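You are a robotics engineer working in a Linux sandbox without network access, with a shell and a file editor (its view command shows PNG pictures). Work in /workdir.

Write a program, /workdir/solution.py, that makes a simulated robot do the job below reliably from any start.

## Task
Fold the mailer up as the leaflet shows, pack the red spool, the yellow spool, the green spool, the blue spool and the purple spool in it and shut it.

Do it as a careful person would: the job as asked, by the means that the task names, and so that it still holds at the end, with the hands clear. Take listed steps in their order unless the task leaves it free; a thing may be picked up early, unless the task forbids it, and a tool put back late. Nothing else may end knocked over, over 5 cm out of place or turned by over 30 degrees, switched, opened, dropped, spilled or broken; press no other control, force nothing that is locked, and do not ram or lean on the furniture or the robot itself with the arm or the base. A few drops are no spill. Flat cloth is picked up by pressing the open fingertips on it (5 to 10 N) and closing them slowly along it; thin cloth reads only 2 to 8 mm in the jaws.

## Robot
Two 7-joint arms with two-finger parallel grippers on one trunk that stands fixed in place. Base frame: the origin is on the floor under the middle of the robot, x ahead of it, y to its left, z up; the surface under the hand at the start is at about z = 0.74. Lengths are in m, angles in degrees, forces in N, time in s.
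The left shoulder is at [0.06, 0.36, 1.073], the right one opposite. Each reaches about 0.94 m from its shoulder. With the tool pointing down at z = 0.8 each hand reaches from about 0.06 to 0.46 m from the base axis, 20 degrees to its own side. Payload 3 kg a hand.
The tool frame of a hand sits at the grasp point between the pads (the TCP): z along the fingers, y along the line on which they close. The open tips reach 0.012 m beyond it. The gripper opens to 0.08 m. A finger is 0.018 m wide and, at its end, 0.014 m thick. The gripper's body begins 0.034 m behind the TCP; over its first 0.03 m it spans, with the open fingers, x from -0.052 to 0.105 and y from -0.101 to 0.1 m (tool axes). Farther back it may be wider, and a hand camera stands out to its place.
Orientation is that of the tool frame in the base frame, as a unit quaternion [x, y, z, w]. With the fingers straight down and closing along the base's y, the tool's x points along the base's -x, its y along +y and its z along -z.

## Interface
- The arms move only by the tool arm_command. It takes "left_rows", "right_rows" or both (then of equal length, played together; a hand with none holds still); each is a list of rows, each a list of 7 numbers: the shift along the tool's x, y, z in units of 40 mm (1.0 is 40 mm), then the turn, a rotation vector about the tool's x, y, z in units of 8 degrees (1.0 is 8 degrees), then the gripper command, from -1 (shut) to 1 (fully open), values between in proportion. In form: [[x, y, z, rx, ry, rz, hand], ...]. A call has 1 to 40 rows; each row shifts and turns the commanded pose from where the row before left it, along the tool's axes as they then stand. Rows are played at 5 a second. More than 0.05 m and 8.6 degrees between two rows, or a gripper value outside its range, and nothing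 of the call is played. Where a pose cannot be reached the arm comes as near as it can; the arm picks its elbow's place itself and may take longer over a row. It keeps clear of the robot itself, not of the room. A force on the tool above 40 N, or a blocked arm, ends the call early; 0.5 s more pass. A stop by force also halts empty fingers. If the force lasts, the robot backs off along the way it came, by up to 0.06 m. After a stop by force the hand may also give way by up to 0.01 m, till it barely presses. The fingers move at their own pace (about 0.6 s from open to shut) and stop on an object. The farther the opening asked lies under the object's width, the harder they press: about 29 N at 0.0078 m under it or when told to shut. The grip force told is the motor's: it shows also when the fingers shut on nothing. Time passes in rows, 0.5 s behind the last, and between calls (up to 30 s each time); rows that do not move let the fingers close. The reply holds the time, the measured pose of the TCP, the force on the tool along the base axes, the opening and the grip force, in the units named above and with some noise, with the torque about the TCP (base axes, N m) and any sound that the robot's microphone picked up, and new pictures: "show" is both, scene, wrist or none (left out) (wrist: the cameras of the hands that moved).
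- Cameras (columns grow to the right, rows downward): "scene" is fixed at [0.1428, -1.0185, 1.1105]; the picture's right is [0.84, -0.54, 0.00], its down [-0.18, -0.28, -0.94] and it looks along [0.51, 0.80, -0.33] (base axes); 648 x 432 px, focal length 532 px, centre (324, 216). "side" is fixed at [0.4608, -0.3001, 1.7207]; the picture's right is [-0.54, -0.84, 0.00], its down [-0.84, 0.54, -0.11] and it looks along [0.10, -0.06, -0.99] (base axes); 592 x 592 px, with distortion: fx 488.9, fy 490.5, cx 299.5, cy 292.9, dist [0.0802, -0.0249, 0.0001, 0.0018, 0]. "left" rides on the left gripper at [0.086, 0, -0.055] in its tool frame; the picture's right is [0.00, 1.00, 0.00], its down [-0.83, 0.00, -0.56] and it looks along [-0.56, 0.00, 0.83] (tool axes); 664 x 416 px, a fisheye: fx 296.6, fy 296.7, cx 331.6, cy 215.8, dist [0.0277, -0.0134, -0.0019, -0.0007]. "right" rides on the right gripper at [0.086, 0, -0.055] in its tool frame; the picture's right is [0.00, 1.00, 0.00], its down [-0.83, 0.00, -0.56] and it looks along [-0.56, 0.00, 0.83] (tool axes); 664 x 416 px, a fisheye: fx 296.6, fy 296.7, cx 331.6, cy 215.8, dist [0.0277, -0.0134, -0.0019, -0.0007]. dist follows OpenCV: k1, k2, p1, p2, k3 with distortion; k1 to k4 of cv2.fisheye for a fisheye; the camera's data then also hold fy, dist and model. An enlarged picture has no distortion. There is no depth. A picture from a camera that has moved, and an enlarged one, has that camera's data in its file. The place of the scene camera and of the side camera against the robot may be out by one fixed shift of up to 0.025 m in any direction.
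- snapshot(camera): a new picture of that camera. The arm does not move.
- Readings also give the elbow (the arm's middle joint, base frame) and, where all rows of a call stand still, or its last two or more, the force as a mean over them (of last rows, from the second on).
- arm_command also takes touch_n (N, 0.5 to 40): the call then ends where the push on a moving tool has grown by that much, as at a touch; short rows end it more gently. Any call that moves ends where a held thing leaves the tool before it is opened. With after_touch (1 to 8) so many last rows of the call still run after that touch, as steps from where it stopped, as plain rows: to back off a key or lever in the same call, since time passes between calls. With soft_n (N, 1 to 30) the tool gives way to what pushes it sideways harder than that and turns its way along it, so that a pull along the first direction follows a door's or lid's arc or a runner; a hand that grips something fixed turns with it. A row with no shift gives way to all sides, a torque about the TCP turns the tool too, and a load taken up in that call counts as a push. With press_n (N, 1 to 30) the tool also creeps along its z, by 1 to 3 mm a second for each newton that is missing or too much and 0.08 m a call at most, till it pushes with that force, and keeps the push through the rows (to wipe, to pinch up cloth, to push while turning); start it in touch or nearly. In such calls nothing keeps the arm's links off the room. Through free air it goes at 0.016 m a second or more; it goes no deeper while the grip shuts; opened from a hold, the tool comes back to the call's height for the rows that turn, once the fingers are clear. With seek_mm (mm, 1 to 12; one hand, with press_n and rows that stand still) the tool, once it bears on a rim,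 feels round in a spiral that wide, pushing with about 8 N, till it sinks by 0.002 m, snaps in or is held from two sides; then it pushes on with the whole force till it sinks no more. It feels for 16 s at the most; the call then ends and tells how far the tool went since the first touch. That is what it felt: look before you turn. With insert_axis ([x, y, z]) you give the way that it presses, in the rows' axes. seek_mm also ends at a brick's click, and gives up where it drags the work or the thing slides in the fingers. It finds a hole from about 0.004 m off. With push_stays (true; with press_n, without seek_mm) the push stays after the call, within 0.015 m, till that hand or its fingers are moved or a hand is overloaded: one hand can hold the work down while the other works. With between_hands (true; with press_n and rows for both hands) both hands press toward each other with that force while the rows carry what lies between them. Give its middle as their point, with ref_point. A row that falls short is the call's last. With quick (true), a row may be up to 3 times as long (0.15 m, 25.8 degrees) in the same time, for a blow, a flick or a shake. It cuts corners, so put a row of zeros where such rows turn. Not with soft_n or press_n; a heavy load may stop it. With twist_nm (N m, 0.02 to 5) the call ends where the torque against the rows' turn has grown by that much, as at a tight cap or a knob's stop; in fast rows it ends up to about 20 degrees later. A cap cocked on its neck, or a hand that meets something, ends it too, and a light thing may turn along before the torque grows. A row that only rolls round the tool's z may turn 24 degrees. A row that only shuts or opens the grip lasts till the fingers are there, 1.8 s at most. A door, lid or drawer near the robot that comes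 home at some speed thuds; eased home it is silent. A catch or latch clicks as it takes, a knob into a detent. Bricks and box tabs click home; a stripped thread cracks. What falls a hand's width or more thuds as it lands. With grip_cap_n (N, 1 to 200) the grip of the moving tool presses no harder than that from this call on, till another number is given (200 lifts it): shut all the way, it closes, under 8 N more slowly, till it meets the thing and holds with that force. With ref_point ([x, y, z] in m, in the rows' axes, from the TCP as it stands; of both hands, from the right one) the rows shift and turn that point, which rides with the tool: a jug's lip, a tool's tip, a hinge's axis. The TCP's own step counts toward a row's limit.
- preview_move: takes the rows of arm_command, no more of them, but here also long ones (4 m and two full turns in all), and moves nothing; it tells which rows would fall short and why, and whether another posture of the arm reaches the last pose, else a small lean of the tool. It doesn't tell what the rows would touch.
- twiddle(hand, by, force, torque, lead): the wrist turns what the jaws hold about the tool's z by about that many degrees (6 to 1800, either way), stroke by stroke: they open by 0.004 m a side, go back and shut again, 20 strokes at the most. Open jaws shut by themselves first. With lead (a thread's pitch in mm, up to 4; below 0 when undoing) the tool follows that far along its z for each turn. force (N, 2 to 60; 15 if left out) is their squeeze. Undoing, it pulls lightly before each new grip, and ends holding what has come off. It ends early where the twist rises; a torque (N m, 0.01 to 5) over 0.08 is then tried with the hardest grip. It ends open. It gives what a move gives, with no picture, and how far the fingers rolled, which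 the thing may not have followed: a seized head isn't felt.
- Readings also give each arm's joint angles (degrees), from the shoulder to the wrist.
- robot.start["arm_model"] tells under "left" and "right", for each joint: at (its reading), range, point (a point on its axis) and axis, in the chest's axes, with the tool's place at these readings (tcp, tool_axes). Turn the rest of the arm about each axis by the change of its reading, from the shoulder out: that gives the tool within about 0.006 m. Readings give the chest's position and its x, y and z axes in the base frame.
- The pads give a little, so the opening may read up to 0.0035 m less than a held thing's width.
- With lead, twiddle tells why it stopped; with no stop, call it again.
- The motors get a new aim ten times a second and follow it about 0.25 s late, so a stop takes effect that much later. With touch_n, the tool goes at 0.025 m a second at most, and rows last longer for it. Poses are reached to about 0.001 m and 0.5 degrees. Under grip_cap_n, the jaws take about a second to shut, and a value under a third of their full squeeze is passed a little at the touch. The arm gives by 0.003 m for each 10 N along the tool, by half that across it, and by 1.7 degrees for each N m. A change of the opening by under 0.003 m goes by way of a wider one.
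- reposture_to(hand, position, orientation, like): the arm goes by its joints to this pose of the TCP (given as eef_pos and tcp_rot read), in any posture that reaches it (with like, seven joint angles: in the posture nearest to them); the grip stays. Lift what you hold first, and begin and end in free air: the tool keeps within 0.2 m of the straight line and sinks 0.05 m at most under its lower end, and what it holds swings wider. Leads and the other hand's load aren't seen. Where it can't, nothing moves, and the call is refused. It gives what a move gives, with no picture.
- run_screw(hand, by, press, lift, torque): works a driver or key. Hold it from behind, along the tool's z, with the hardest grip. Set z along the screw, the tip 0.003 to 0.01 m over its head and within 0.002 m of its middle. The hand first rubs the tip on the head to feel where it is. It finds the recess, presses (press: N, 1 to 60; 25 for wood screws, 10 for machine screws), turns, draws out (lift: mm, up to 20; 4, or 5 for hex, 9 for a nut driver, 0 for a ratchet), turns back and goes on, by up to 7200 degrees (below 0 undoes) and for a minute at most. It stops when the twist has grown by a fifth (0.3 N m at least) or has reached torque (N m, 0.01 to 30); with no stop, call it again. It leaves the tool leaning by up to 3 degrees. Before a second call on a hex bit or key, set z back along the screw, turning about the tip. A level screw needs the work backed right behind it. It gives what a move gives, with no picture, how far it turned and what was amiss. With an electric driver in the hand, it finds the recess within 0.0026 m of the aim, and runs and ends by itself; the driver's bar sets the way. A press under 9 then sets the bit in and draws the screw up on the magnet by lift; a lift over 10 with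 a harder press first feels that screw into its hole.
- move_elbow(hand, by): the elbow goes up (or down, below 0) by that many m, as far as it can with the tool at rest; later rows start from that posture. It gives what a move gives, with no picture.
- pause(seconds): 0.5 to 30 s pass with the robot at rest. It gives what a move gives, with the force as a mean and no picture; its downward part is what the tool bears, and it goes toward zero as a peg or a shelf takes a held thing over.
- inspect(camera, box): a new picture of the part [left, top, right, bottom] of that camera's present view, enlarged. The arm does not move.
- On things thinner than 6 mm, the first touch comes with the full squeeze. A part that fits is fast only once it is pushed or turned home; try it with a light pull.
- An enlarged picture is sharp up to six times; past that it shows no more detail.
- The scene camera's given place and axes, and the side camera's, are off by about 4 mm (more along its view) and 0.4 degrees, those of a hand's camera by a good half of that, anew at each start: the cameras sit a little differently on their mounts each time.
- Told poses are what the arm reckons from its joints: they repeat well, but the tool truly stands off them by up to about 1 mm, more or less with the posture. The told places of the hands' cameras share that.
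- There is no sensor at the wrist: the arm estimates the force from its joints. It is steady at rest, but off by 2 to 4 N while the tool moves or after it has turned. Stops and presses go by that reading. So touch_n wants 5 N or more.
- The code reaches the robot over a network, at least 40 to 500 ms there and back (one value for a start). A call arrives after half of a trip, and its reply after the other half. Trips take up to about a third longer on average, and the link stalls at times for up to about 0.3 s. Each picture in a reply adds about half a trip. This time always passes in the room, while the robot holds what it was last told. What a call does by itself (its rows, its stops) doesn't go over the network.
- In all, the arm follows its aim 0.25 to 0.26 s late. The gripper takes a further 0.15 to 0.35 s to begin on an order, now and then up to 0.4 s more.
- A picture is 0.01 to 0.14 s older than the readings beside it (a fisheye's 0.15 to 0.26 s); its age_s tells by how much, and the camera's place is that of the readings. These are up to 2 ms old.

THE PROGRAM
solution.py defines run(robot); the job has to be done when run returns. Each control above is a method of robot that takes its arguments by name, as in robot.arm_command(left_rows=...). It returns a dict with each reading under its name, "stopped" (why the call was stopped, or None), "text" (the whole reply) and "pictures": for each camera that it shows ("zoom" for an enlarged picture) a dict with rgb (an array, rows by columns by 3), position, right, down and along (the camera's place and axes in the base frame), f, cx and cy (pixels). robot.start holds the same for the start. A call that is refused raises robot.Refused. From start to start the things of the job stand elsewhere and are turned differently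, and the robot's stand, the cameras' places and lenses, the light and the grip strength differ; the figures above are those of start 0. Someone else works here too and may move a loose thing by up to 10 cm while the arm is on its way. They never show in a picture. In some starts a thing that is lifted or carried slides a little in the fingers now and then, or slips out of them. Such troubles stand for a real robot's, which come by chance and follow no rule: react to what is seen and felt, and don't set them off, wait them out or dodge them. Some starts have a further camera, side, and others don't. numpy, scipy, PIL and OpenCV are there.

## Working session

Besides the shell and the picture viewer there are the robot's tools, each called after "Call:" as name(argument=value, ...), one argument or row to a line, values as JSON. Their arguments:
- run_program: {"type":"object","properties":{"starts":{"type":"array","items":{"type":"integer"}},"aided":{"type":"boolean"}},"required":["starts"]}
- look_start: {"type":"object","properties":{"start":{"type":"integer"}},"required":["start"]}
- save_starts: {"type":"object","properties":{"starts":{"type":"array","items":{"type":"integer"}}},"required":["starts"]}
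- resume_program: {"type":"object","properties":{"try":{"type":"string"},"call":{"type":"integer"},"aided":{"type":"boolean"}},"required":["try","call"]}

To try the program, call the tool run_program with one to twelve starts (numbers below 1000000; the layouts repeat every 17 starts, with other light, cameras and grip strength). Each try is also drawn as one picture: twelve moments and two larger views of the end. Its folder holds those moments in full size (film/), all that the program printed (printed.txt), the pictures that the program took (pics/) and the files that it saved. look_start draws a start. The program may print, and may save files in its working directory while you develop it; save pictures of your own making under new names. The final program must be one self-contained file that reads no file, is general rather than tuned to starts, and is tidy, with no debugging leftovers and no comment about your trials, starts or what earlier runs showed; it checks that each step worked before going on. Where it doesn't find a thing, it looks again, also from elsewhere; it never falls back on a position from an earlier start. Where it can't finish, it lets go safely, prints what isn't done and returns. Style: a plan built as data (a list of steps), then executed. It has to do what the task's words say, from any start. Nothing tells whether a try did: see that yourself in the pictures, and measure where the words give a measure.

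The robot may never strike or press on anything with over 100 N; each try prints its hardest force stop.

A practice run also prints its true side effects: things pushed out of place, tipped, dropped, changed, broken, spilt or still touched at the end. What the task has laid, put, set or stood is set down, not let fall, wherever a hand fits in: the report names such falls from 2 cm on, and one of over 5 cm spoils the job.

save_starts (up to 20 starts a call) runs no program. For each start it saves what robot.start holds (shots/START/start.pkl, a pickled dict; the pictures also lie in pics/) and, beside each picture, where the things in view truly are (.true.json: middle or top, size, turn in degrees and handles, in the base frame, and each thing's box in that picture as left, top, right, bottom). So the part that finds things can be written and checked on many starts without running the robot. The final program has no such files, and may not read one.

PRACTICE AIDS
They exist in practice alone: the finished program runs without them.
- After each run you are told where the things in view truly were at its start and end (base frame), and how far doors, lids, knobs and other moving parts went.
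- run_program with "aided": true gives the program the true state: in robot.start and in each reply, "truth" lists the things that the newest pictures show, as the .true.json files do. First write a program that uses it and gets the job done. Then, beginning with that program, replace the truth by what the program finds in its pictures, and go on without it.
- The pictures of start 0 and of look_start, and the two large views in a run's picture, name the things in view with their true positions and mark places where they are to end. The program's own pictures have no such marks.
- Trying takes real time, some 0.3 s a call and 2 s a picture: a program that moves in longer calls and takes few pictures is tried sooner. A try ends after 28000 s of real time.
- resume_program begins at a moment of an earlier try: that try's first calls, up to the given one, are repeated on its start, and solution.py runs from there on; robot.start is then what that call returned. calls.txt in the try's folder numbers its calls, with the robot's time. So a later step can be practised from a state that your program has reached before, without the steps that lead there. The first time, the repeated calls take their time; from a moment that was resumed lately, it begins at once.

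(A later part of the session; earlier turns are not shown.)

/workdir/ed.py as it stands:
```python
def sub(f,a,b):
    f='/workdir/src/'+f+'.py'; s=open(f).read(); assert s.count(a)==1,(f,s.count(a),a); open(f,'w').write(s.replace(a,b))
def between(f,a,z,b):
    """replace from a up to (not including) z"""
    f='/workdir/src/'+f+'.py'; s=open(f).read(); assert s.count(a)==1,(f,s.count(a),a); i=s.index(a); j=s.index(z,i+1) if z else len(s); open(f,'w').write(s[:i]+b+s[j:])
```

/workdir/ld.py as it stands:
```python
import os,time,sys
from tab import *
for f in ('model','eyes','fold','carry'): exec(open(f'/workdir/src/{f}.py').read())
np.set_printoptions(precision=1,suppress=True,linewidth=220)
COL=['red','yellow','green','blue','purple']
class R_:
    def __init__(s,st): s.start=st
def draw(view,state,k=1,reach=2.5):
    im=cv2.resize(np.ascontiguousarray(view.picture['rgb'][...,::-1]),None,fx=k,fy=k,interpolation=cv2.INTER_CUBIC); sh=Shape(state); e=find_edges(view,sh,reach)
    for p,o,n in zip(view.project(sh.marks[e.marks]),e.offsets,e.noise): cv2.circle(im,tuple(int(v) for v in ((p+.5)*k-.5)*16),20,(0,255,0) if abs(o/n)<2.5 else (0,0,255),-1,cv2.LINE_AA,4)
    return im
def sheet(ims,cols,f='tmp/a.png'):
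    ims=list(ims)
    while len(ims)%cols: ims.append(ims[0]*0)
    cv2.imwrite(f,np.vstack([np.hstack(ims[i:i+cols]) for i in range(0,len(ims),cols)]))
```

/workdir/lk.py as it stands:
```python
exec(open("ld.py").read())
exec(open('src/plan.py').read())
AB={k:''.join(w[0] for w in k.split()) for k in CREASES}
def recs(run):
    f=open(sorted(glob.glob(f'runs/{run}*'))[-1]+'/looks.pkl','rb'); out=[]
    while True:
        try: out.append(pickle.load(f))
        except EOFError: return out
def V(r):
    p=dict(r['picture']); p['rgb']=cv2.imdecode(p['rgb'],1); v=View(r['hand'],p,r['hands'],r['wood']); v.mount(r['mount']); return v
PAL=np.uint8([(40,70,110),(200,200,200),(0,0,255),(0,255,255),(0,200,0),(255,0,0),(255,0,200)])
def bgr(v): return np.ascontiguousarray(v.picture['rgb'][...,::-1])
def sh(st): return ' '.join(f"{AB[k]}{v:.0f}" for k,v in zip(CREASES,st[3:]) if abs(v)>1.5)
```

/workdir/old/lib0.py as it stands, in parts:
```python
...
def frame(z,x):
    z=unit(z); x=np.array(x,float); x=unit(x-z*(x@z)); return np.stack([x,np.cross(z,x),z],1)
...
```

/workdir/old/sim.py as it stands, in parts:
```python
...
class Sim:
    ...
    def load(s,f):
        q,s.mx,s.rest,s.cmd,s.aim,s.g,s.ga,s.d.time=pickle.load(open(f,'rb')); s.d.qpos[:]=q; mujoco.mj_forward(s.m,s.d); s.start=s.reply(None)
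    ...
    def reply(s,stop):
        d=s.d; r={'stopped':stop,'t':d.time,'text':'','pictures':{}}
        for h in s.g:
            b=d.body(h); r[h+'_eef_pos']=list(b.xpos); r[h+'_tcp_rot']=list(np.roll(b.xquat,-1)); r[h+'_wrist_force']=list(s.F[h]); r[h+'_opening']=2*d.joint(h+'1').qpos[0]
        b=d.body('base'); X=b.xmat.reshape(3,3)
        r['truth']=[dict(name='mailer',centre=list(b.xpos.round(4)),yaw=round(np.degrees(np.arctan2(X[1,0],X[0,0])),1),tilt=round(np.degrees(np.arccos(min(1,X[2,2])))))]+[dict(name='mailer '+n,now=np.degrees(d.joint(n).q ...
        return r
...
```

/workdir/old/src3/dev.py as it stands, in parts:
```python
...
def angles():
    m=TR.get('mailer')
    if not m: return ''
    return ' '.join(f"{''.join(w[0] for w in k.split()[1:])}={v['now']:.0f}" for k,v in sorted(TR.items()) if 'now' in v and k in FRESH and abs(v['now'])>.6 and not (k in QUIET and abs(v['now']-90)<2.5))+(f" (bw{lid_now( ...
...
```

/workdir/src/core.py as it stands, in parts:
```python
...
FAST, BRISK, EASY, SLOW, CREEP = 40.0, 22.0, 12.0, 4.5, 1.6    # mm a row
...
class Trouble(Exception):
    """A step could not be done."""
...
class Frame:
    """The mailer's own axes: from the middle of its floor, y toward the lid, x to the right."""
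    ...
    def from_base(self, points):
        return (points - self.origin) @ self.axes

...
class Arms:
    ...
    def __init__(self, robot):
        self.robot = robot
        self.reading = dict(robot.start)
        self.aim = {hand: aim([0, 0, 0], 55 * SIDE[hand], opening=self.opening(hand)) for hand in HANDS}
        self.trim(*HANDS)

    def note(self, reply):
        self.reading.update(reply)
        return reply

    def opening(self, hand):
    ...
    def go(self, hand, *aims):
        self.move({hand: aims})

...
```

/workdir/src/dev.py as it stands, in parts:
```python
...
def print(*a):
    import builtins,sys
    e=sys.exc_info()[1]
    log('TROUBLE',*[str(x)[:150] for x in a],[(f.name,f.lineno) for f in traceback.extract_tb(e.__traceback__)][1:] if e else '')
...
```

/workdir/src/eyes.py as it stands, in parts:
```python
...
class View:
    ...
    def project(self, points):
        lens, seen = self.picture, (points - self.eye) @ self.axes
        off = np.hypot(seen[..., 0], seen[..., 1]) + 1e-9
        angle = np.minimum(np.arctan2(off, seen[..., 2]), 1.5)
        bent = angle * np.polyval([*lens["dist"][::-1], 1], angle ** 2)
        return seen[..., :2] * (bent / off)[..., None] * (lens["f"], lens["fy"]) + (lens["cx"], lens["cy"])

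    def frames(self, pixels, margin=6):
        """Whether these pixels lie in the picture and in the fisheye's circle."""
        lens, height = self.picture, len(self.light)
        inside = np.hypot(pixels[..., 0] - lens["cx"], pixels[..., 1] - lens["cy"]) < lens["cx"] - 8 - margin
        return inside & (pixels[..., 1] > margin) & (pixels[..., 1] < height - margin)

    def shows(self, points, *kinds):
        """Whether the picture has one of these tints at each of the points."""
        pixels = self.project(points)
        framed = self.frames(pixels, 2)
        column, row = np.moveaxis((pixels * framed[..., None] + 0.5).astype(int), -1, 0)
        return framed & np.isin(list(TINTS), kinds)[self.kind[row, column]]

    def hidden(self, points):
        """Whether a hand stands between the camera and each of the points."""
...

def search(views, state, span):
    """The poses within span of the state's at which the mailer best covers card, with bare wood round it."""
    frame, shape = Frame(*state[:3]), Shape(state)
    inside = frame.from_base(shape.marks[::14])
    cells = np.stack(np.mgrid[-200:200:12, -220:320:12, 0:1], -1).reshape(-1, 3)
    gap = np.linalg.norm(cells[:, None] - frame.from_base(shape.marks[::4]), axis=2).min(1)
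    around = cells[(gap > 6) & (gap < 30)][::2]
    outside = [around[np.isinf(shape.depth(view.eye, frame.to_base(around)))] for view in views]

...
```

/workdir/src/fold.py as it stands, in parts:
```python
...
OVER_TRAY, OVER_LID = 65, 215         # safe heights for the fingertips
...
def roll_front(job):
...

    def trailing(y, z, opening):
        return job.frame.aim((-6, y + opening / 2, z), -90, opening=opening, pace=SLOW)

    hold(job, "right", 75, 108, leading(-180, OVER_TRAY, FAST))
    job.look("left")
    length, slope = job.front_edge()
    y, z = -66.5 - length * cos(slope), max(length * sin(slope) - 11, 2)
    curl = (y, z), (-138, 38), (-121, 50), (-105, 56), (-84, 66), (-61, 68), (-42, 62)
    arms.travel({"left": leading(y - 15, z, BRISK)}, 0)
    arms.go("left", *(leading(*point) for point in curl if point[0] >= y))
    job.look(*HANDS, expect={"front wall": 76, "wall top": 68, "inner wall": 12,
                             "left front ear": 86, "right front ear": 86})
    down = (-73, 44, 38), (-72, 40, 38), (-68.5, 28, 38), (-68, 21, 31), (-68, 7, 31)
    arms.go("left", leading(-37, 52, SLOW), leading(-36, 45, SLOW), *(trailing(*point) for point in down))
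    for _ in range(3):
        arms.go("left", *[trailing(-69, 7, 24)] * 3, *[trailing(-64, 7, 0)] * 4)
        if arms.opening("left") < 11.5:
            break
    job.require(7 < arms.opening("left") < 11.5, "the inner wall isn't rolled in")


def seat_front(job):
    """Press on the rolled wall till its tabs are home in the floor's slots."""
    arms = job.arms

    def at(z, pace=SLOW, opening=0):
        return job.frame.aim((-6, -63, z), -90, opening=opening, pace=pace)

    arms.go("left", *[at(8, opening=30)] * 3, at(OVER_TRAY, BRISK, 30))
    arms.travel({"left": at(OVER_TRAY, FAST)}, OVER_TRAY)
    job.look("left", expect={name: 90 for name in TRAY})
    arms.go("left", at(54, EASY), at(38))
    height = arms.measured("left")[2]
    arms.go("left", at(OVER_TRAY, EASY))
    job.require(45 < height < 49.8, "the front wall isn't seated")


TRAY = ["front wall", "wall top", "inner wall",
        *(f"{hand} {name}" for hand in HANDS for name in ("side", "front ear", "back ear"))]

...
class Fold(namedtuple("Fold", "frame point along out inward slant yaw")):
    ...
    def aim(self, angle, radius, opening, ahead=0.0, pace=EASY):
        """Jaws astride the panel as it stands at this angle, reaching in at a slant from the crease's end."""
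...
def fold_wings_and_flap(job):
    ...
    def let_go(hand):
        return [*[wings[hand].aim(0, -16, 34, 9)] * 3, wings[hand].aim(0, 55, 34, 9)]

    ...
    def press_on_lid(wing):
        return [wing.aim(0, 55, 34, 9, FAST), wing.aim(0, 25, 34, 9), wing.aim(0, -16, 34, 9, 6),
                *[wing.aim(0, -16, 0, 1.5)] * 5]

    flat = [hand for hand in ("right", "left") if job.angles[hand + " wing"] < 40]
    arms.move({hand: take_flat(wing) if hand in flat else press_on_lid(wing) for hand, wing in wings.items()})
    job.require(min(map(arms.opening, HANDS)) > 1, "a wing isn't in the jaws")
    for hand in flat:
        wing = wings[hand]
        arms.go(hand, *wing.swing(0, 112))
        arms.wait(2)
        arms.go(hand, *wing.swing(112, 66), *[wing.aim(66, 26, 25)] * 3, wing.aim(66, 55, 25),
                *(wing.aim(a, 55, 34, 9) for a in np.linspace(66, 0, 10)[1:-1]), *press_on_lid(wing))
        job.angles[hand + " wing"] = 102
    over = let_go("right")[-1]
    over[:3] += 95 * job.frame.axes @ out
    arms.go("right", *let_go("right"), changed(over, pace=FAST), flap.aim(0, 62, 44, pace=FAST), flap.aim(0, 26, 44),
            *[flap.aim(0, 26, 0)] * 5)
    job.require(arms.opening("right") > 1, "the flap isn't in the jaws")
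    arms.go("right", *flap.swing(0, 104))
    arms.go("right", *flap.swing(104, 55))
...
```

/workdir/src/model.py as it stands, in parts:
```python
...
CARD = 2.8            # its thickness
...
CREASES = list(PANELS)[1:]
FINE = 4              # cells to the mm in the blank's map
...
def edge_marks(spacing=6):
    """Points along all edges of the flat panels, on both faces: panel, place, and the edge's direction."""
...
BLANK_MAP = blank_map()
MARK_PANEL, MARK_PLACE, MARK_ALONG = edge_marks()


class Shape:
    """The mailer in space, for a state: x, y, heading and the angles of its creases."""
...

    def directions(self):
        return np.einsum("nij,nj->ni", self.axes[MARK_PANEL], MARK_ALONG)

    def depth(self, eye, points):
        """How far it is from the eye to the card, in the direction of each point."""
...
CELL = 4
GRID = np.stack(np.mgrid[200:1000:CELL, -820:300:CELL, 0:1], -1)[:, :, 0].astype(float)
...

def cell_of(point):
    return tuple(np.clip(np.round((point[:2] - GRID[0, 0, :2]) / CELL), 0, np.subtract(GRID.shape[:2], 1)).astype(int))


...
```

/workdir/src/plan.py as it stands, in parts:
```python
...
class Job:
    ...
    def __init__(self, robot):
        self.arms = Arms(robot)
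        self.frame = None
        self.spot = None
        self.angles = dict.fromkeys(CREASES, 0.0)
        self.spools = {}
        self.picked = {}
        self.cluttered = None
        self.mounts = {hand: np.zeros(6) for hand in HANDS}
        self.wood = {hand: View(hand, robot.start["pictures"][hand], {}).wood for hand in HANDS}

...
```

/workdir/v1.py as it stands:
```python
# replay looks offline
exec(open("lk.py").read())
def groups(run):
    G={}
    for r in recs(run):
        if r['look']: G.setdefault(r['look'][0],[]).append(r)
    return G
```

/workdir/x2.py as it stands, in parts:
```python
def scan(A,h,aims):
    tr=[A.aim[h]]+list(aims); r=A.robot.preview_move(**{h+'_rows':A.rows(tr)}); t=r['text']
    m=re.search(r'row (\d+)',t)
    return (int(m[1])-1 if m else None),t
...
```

```bash
cd /workdir
cat > tmp/e.py <<'E'
from ed import *
sub('core','''        self.reading = dict(robot.start)
''','''        self.reading = dict(robot.start)
        self.clicks = 0
''')
sub('core','''        self.reading.update(reply)
''','''        self.reading.update(reply)
        self.clicks += reply["text"].count("click")
''')
between('fold','def seat_front','TRAY = [','''def seat_front(job):
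    """Draw the inner wall down with a light pinch and press on its top, till both tabs have clicked into their slots."""
    arms = job.arms

    def at(z, opening, pace=SLOW):
        return job.frame.aim((-6, -63.5, z), -90, opening=opening, pace=pace)

    job.angles.update(dict.fromkeys(TRAY, 90))
    for _ in range(4):
        arms.go("left", *[at(8, 16)] * 3, *[at(11, 6)] * 5, at(3, 6, CREEP), *[at(5, 30)] * 3, at(OVER_TRAY, 30, BRISK),
                *[at(OVER_TRAY, 0)] * 2, at(54, 0, EASY), at(38, 0), at(OVER_TRAY, 0, EASY))
        if arms.clicks >= 2:
            return
        arms.go("left", *[at(OVER_TRAY, 50)] * 3, at(8, 50, EASY))
    raise Trouble("the tabs haven't clicked home")


''')
sub('fold','''expect={"front wall": 76, "wall top": 68, "inner wall": 12,
                             "left front ear": 86, "right front ear": 86})''','''expect={"front wall": 82, "wall top": 54, "inner wall": 12,
                             "left front ear": 94, "right front ear": 94})''')
sub('fold','(-84, 66), (-61, 68), (-42, 62)','(-84, 65), (-61, 67), (-45, 62)')
sub('fold','''[*[wings[hand].aim(0, -16, 34, 9)] * 3, wings[hand].aim(0, 55, 34, 9)]''','''[*[wings[hand].aim(0, -16, 42, 4)] * 3, wings[hand].aim(0, 55, 42, 4)]''')
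sub('fold','''[wing.aim(0, 55, 34, 9, FAST), wing.aim(0, 25, 34, 9), wing.aim(0, -16, 34, 9, 6),''','''[wing.aim(0, 55, 42, 4, FAST), wing.aim(0, 25, 42, 4), wing.aim(0, -16, 42, 4, 6),''')
sub('fold','''wing.aim(a, 55, 34, 9)''','''wing.aim(a, 55, 42, 4)''')
sub('model','''MARK_PANEL, MARK_PLACE, MARK_ALONG = edge_marks()
''','''MARK_PANEL, MARK_PLACE, MARK_ALONG = edge_marks()
DOTS = 7 * np.argwhere(BLANK_MAP[::7 * FINE, ::7 * FINE, None])    # points all over the panels
DOT_PANEL, DOT_PLACE = BLANK_MAP[DOTS[:, 0] * FINE, DOTS[:, 1] * FINE] - 1, DOTS - (140, 170, -CARD / 2)
''')
sub('model','''    def directions(self):''','''    def dots(self):
        return np.einsum("nij,nj->ni", self.axes[DOT_PANEL], DOT_PLACE) + self.origins[DOT_PANEL]

    def directions(self):''')
sub('eyes','''def search(views''','''def scan(views, state, crease, cluttered):
    """The state with this crease at the angle that best tells where card hides the bare table."""
    index = 3 + CREASES.index(crease)
    trials = np.tile(state, (14, 1))
    trials[1:, index] = range(0, 121, 10)
    shapes = [Shape(trial) for trial in trials]
    dots = np.array([shape.dots() for shape in shapes])
    probes = dots[1:, np.ptp(dots, axis=0).max(1) > 10].reshape(-1, 3)
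    probes = probes[::len(probes) // 900 + 1]
    wrong = 0
    for view in views:
        backdrops = view.eye + (probes - view.eye) * view.eye[2] / np.maximum(view.eye[2] - probes[:, 2:], 1)
        seen = probes[view.frames(view.project(probes)) & ~view.hidden(probes) & ~cluttered[cell_of(backdrops)]]
        card = view.shows(seen, "grey")
        wrong += np.array([np.sum(np.isfinite(shape.depth(view.eye, seen)) != card) for shape in shapes])
    scan.wrong = wrong
    wrong[0] -= 0.04 * len(probes)
    return trials[np.argmin(wrong)]


def search(views''')
sub('model','''def cell_of(point):
    return tuple(np.clip(np.round((point[:2] - GRID[0, 0, :2]) / CELL), 0, np.subtract(GRID.shape[:2], 1)).astype(int))''','''def cell_of(points):
    cells = np.round((points[..., :2] - GRID[0, 0, :2]) / CELL)
    return tuple(np.clip(cells, 0, np.subtract(GRID.shape[:2], 1)).astype(int).T)''')
E
PYTHONPATH=. python3 tmp/e.py && cat >> lk.py <<'E'
def jobs(run):
    f=open(sorted(glob.glob(f'runs/{run}*'))[-1]+'/jobs.pkl','rb'); out=[]
    while True:
        try: out.append(pickle.load(f))
        except EOFError: return out
E
cat > v2.py <<'E'
exec(open("v1.py").read())
for run in sys.argv[1:]:
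    cl=jobs(run)[0][2]['cluttered']; print('==',run)
    for c,g in groups(run).items():
        k=g[0]['look'][1]; loose=list(k.get('loose',()))
        if 'lid' in loose and 'wings' in g[0]['step']: loose+=['left wing','right wing','flap']
        if 'lid' in loose and 'flap' in k.get('expect',()) and 'shut' in g[0]['step']: loose+=['flap']
        if not loose: continue
        vs=[V(r) for r in g]; t=g[-1]['truth']
        for n in loose:
            t0=time.time(); s=scan(vs,t,n,cl); i=3+CREASES.index(n)
            print(c,AB[n],round(t[i]),round(s[i]),scan.wrong,f'{time.time()-t0:.2f}')
E
python3 v2.py 050_start31 050_start28 | sed 's/  */ /g'
```

```text
== 050_start31
49 rs 0 0 [-28 4 32 82 143 241 246 247 247 247 247 247 247 247] 0.02
57 rs 80 80 [ 26 204 176 125 68 50 58 59 59 59 59 59 59 59] 0.02
64 ls 0 0 [-10 22 67 108 156 189 179 182 183 186 189 189 189 189] 0.02
71 ls 80 80 [-25 187 161 121 93 17 14 10 9 8 5 5 5 5] 0.02
87 lbe 91 91 [104 125 125 125 125 125 125 125 125 125 125 125 125 125] 0.03
87 lfe 61 61 [179 203 205 205 205 205 205 205 205 205 205 199 199 199] 0.03
128 rbe 94 94 [-9 8 8 8 8 8 8 8 8 8 8 8 8 8] 0.02
128 rfe 59 59 [ 94 120 120 120 120 120 120 120 120 120 120 120 120 120] 0.03
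136 fw 0 0 [-16 17 26 49 79 142 225 224 223 224 223 223 223 224] 0.02
136 wt 0 0 [-18 11 13 14 14 15 15 15 15 15 15 15 15 15] 0.02
140 fw 3 3 [-11 21 32 52 89 164 232 232 232 232 231 231 232 232] 0.02
140 wt 4 4 [-5 24 25 25 26 26 27 27 27 27 27 27 27 27] 0.02
144 fw 4 4 [-13 17 30 46 105 208 236 236 236 236 236 236 237 237] 0.02
144 wt 13 13 [-14 14 15 16 16 16 17 17 17 17 17 17 17 17] 0.02
173 bw 43 43 [-24 15 13 11 10 8 10 12 17 19 70 181 206 197] 0.03
173 l 8 8 [-30 5 5 5 5 23 84 156 210 281 284 278 265 248] 0.03
191 bw 44 44 [-12 52 43 39 27 22 22 42 62 101 165 248 249 246] 0.03
191 l 7 7 [ 5 43 42 60 82 130 187 229 275 278 280 274 261 251] 0.03
191 lw 104 104 [-5 28 28 28 28 28 28 28 28 28 28 28 28 28] 0.03
191 rw 104 104 [-22 11 11 11 11 11 11 11 11 11 11 11 11 11] 0.03
191 f 52 52 [49 80 80 80 80 80 84 84 84 93 93 93 93 93] 0.03
234 bw 44 44 [ 88 158 145 139 129 125 135 148 172 215 289 365 368 360] 0.03
234 l 7 7 [ 80 125 123 133 152 198 259 309 368 371 373 365 351 338] 0.03
250 bw 87 87 [ -3 149 125 89 86 83 83 76 47 33 43 62 62 63] 0.03
250 l 94 94 [ 4 115 94 55 54 50 46 44 43 40 40 40 41 39] 0.03
250 f 86 86 [-12 22 22 22 22 22 22 22 22 22 22 22 22 22] 0.02
== 050_start28
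57 rs 0 0 [-27 5 34 83 152 244 247 248 248 248 248 248 248 248] 0.02
64 rs 80 80 [ 32 206 177 124 67 54 64 65 65 65 65 65 65 65] 0.02
71 ls 0 0 [ 13 47 81 122 175 216 216 219 220 222 224 224 224 224] 0.02
78 ls 79 79 [ 3 225 209 165 130 45 30 35 35 37 39 40 40 40] 0.02
94 lbe 90 90 [164 185 185 185 185 185 185 185 185 185 185 185 185 185] 0.03
94 lfe 59 59 [-10 14 16 16 16 16 16 16 16 16 16 16 15 15] 0.03
111 rbe 89 89 [ 0 17 17 17 17 17 17 17 17 17 17 17 17 17] 0.02
111 rfe 59 59 [-14 12 12 12 12 12 12 12 12 12 12 12 12 12] 0.03
119 fw 0 0 [-26 7 17 37 65 136 217 216 217 217 217 217 218 218] 0.02
119 wt 0 0 [ 8 38 40 42 43 43 44 44 44 44 44 44 44 44] 0.02
123 fw 3 3 [-21 11 20 45 99 209 238 237 237 237 237 237 237 237] 0.02
123 wt 10 10 [13 42 42 46 47 48 48 49 49 49 49 49 49 49] 0.02
127 fw 4 4 [-12 21 30 50 119 214 237 237 237 237 237 237 237 237] 0.02
127 wt 16 16 [17 47 46 47 48 48 49 49 49 49 49 49 49 49] 0.02
156 bw 43 43 [ 11 52 51 49 49 46 48 48 48 48 96 215 236 192] 0.03
156 l 8 8 [-32 3 3 3 3 22 84 154 202 268 272 268 255 238] 0.03
174 bw 41 41 [ 10 84 74 67 58 47 67 74 97 142 221 284 269 237] 0.03
174 l 8 8 [-16 37 21 31 41 77 130 188 259 266 268 262 248 234] 0.03
174 lw 102 102 [-25 8 8 8 8 8 8 8 8 8 8 8 8 8] 0.03
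174 rw 104 104 [-11 22 22 22 22 22 22 22 22 22 22 22 22 22] 0.03
174 f 51 51 [-20 11 11 11 11 11 12 30 30 30 96 96 96 96] 0.03
249 bw 41 41 [117 181 171 167 159 153 174 179 192 230 295 375 362 332] 0.03
249 l 7 7 [ 60 111 94 102 111 149 195 251 319 331 335 330 317 303] 0.03
265 bw 87 87 [ 11 154 129 99 97 94 93 84 59 47 52 74 74 75] 0.03
265 l 93 93 [-22 86 67 27 25 21 18 17 15 13 13 13 14 17] 0.03
265 f 86 86 [-26 8 8 8 8 8 8 8 8 8 8 8 8 8] 0.02
```

```bash
cd /workdir && cat > tmp/e.py <<'E'
exec(open("v1.py").read())
G=groups('050_start31')
sheet([draw(V(r),r['truth']) for c in (87,128,191,250) for r in G[c]],2)
E
python3 tmp/e.py
```

```text
(no output)
```

View /workdir/tmp/a.png

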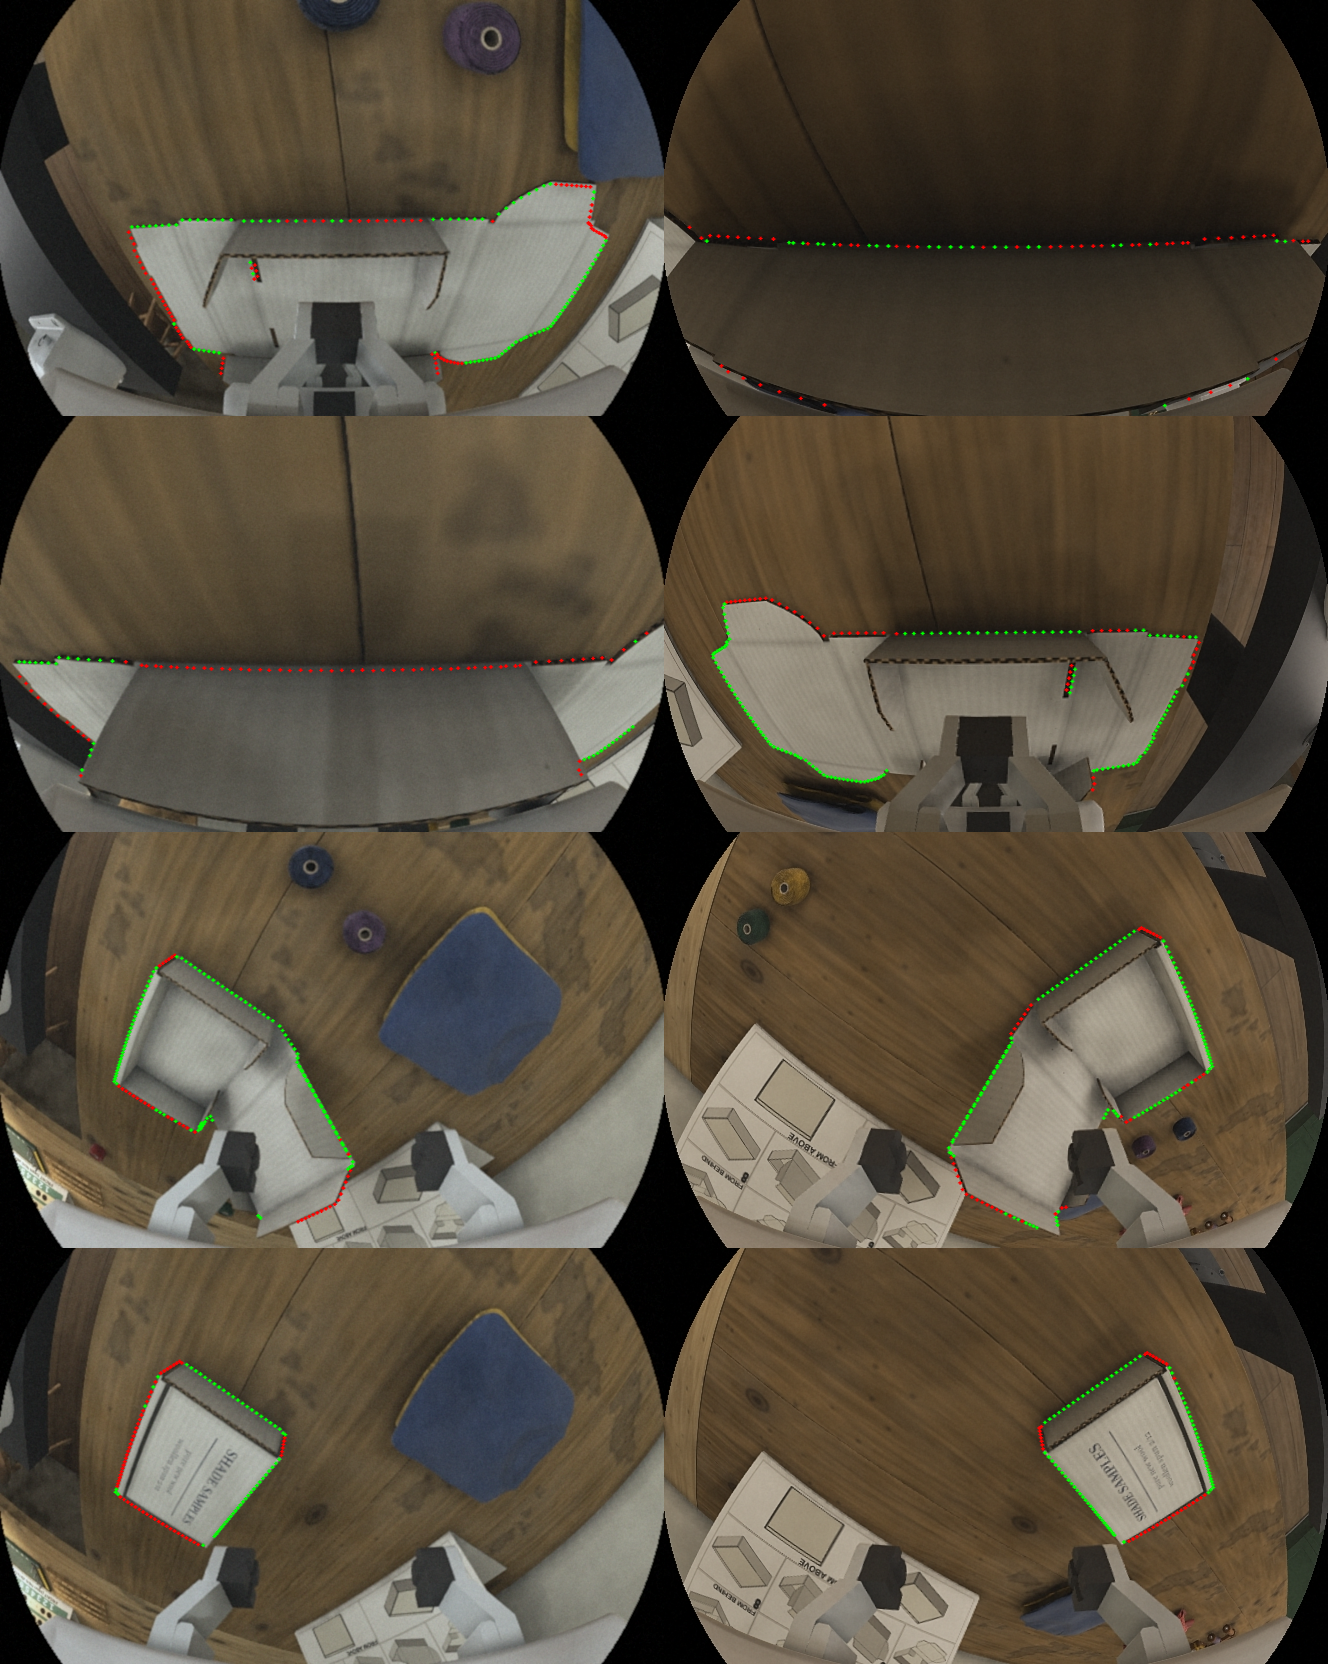

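```bash
cd /workdir && cat > tmp/e.py <<'E'
exec(open("v1.py").read())
ims=[]
for run,c in (('050_start31',191),('050_start28',174)):
  G=groups(run); cl=jobs(run)[0][2]['cluttered']
  for r in G[c]:
    v=V(r); im=bgr(v); P=GRID[::2,::2].reshape(-1,3); C=cl[::2,::2].ravel(); H=v.hidden(P); px=v.project(P)
    for p,k,h,g in zip(px,C,H,v.shows(P,'grey')):
        if v.frames(p) and (k or h or g): cv2.circle(im,tuple(map(int,p)),0,(0,0,255) if k else (255,0,0) if h else (0,255,0),-1)
    ims.append(im)
sheet(ims,2)
E
python3 tmp/e.py
```

```text
(no output)
```

View /workdir/tmp/a.png

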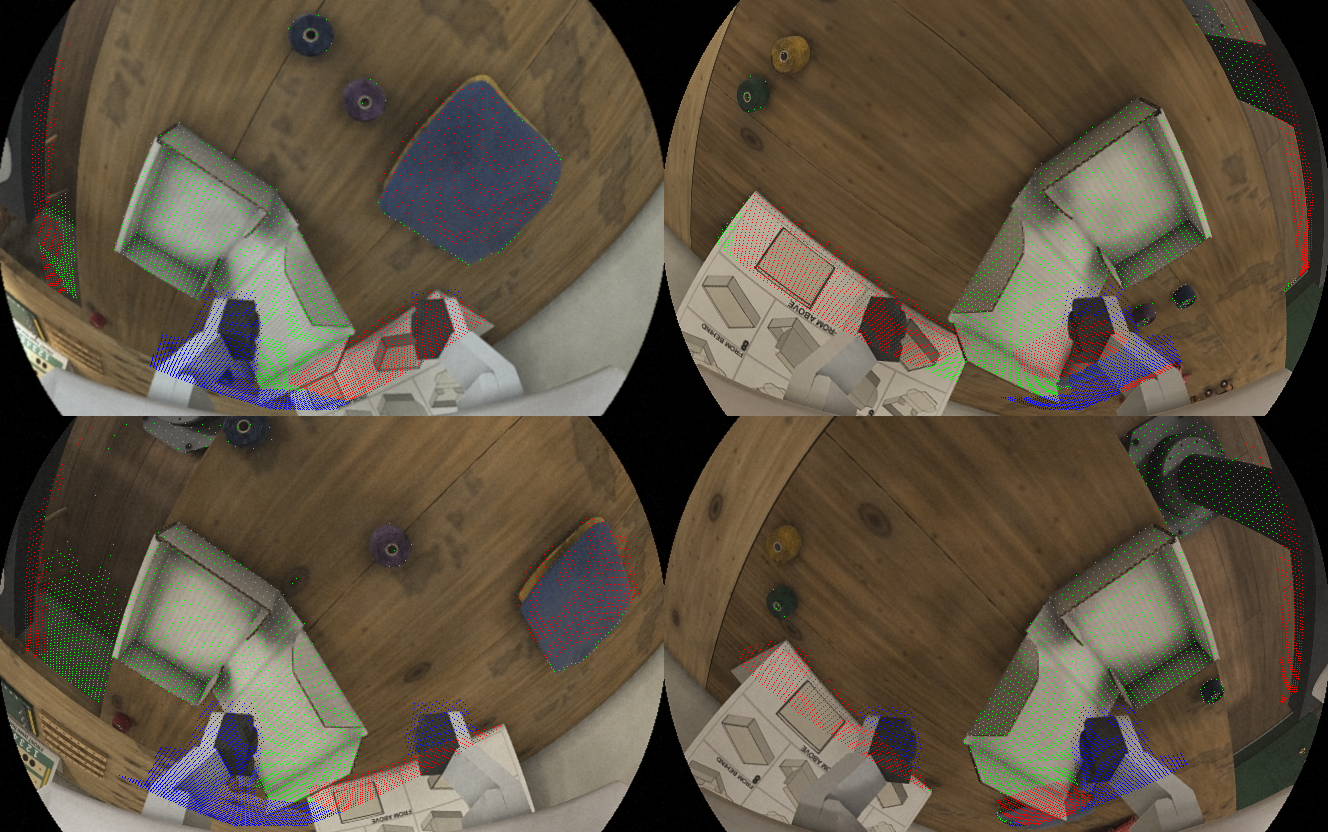

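```bash
cd /workdir && cat > tmp/e.py <<'E'
exec(open("v1.py").read())
ims=[]
for run,c in (('050_start31',191),):
  G=groups(run); cl=jobs(run)[0][2]['cluttered']
  for r in G[c]:
    v=V(r); im=bgr(v); t=r['truth'].copy(); 
    for n in ('left wing','right wing'): t[3+CREASES.index(n)]=0
    S=Shape(t); P=S.dots(); 
    b=v.eye + (P - v.eye) * v.eye[2] / np.maximum(v.eye[2] - P[:, 2:], 1)
    C=cl[cell_of(b)]; H=v.hidden(P); px=v.project(P); print(Frame(*t[:3]).from_base(v.eye),np.isfinite(S.depth(v.eye,P)).mean())
    for p,k,h,g in zip(px,C,H,v.shows(P,'grey')):
        if v.frames(p): cv2.circle(im,tuple(map(int,p)),1,(0,0,255) if k else (255,0,0) if h else (0,255,0) if g else (0,255,255),-1)
    ims.append(im)
sheet(ims,2)
E
python3 tmp/e.py
```

```text
[-253.9    8.3  282.1] 0.701688555347092
[218.2  10.6 278.3] 0.3273921200750469
```

```bash
cd /workdir && cat > tmp/e.py <<'E'
from ed import *
between('model','DOTS = 7','\n\nclass Shape','''DOTS = 7 * np.argwhere(BLANK_MAP.T[::7 * FINE, ::7 * FINE, None])    # points all over the panels
DOT_PANEL, DOT_PLACE = BLANK_MAP[DOTS[:, 1] * FINE, DOTS[:, 0] * FINE] - 1, DOTS - (140, 170, -CARD / 2)
''')
E
PYTHONPATH=. python3 tmp/e.py; python3 v2.py 050_start31 050_start28 | sed 's/  */ /g'
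```

```text
== 050_start31
49 rs 0 0 [-27 1 14 40 102 208 215 216 215 215 219 219 219 219] 0.02
57 rs 80 80 [ 40 168 161 144 81 65 67 65 69 69 69 74 74 74] 0.02
64 ls 0 0 [-19 9 16 40 103 207 216 217 216 215 215 215 215 215] 0.02
71 ls 80 80 [ -7 240 232 214 151 39 23 22 21 21 21 21 21 21] 0.02
87 lbe 91 91 [-17 0 0 0 0 0 0 0 0 0 0 0 0 0] 0.02
87 lfe 61 61 [ 2 25 25 25 25 25 25 25 25 25 25 20 20 20] 0.02
128 rbe 94 94 [-9 7 8 8 8 8 8 8 8 8 8 8 8 8] 0.02
128 rfe 59 59 [-6 15 16 16 16 16 16 16 16 16 16 13 12 12] 0.02
136 fw 0 0 [-18 15 28 47 86 165 284 282 275 268 262 262 262 262] 0.02
136 wt 0 0 [-12 15 20 32 61 91 167 279 308 322 329 328 323 311] 0.02
140 fw 3 3 [-17 18 24 47 94 192 291 290 281 270 266 266 264 264] 0.02
140 wt 4 4 [-21 5 12 20 48 88 188 288 309 326 330 325 320 322] 0.02
144 fw 4 4 [-20 17 22 51 116 232 283 276 272 262 261 262 261 260] 0.02
144 wt 13 13 [-17 12 7 7 37 71 175 275 300 318 321 316 311 313] 0.02
173 bw 43 43 [-18 160 116 79 50 15 38 112 240 417 633 891 914 894] 0.03
173 l 8 8 [-13 28 19 34 61 123 223 339 487 581 602 597 572 544] 0.03
191 bw 44 44 [-16 222 167 122 72 25 38 144 290 453 653 884 872 845] 0.03
191 l 7 7 [-24 18 8 40 102 173 259 374 539 558 548 534 495 462] 0.03
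191 lw 104 104 [ 18 241 239 224 186 123 19 31 31 31 31 44 44 44] 0.02
191 rw 104 104 [-23 301 299 285 250 198 110 3 3 3 3 3 3 3] 0.02
191 f 52 52 [ 2 98 95 80 74 69 31 67 170 333 477 484 479 476] 0.03
234 bw 44 44 [ 25 257 205 160 113 67 89 195 345 507 711 925 911 883] 0.03
234 l 7 7 [ 32 75 65 95 158 228 324 444 613 631 618 590 550 515] 0.03
250 bw 87 87 [ 12 377 377 366 394 368 305 239 144 48 68 152 152 155] 0.03
250 l 94 94 [-18 144 207 267 285 269 233 178 130 67 20 16 16 16] 0.03
250 f 86 86 [-18 311 289 267 203 123 10 10 10 10 10 10 10 10] 0.03
== 050_start28
57 rs 0 0 [-18 10 18 38 99 222 220 224 224 224 224 224 224 224] 0.02
64 rs 80 80 [ 64 176 166 146 92 84 88 87 88 93 93 93 93 93] 0.02
71 ls 0 0 [-19 9 15 37 100 214 221 224 223 222 224 224 224 224] 0.02
78 ls 79 79 [ 7 209 202 183 128 31 39 38 38 36 36 42 42 42] 0.02
94 lbe 90 90 [-14 2 3 3 3 3 3 3 3 3 3 3 3 3] 0.02
94 lfe 59 59 [-17 5 5 5 5 5 5 5 5 5 5 7 7 7] 0.02
111 rbe 89 89 [ 0 17 18 18 18 18 18 18 18 18 18 18 18 18] 0.02
111 rfe 59 59 [ 2 25 25 25 25 25 25 25 25 25 25 20 20 20] 0.02
119 fw 0 0 [-13 20 14 30 69 165 286 283 280 274 266 266 265 265] 0.02
119 wt 0 0 [ 8 36 33 35 54 89 171 314 307 327 336 338 333 330] 0.02
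123 fw 3 3 [-17 19 20 44 109 227 283 278 275 269 265 263 262 262] 0.02
123 wt 10 10 [ -5 29 22 25 51 84 191 285 311 334 337 336 332 324] 0.02
127 fw 4 4 [-19 18 15 46 124 234 272 266 263 255 253 253 252 252] 0.02
127 wt 16 16 [ -8 26 22 15 44 80 181 265 292 314 324 321 318 312] 0.02
156 bw 43 43 [-14 203 154 97 59 29 43 121 258 458 680 943 964 931] 0.03
156 l 8 8 [-15 25 19 34 61 124 239 374 514 616 636 634 608 584] 0.03
174 bw 41 41 [-15 249 192 127 69 20 83 201 358 535 745 943 915 876] 0.03
174 l 8 8 [-26 21 10 46 103 187 278 395 594 632 624 600 562 529] 0.03
174 lw 102 102 [-20 294 292 278 243 188 88 11 6 6 6 6 6 6] 0.02
174 rw 104 104 [-17 301 295 281 245 191 81 12 12 12 3 7 11 13] 0.03
174 f 51 51 [ 1 98 97 87 74 65 30 55 165 334 513 509 508 514] 0.03
249 bw 41 41 [ 23 287 226 161 104 57 117 223 379 559 765 988 968 930] 0.03
249 l 7 7 [ 32 78 68 102 153 243 336 457 655 700 697 675 638 602] 0.03
265 bw 87 87 [ 0 383 376 364 388 370 315 249 158 63 52 144 143 145] 0.03
265 l 93 93 [-11 144 236 275 294 266 222 170 125 70 26 23 23 23] 0.03
265 f 86 86 [ 58 225 210 200 161 120 87 87 87 87 87 87 87 87] 0.03
```

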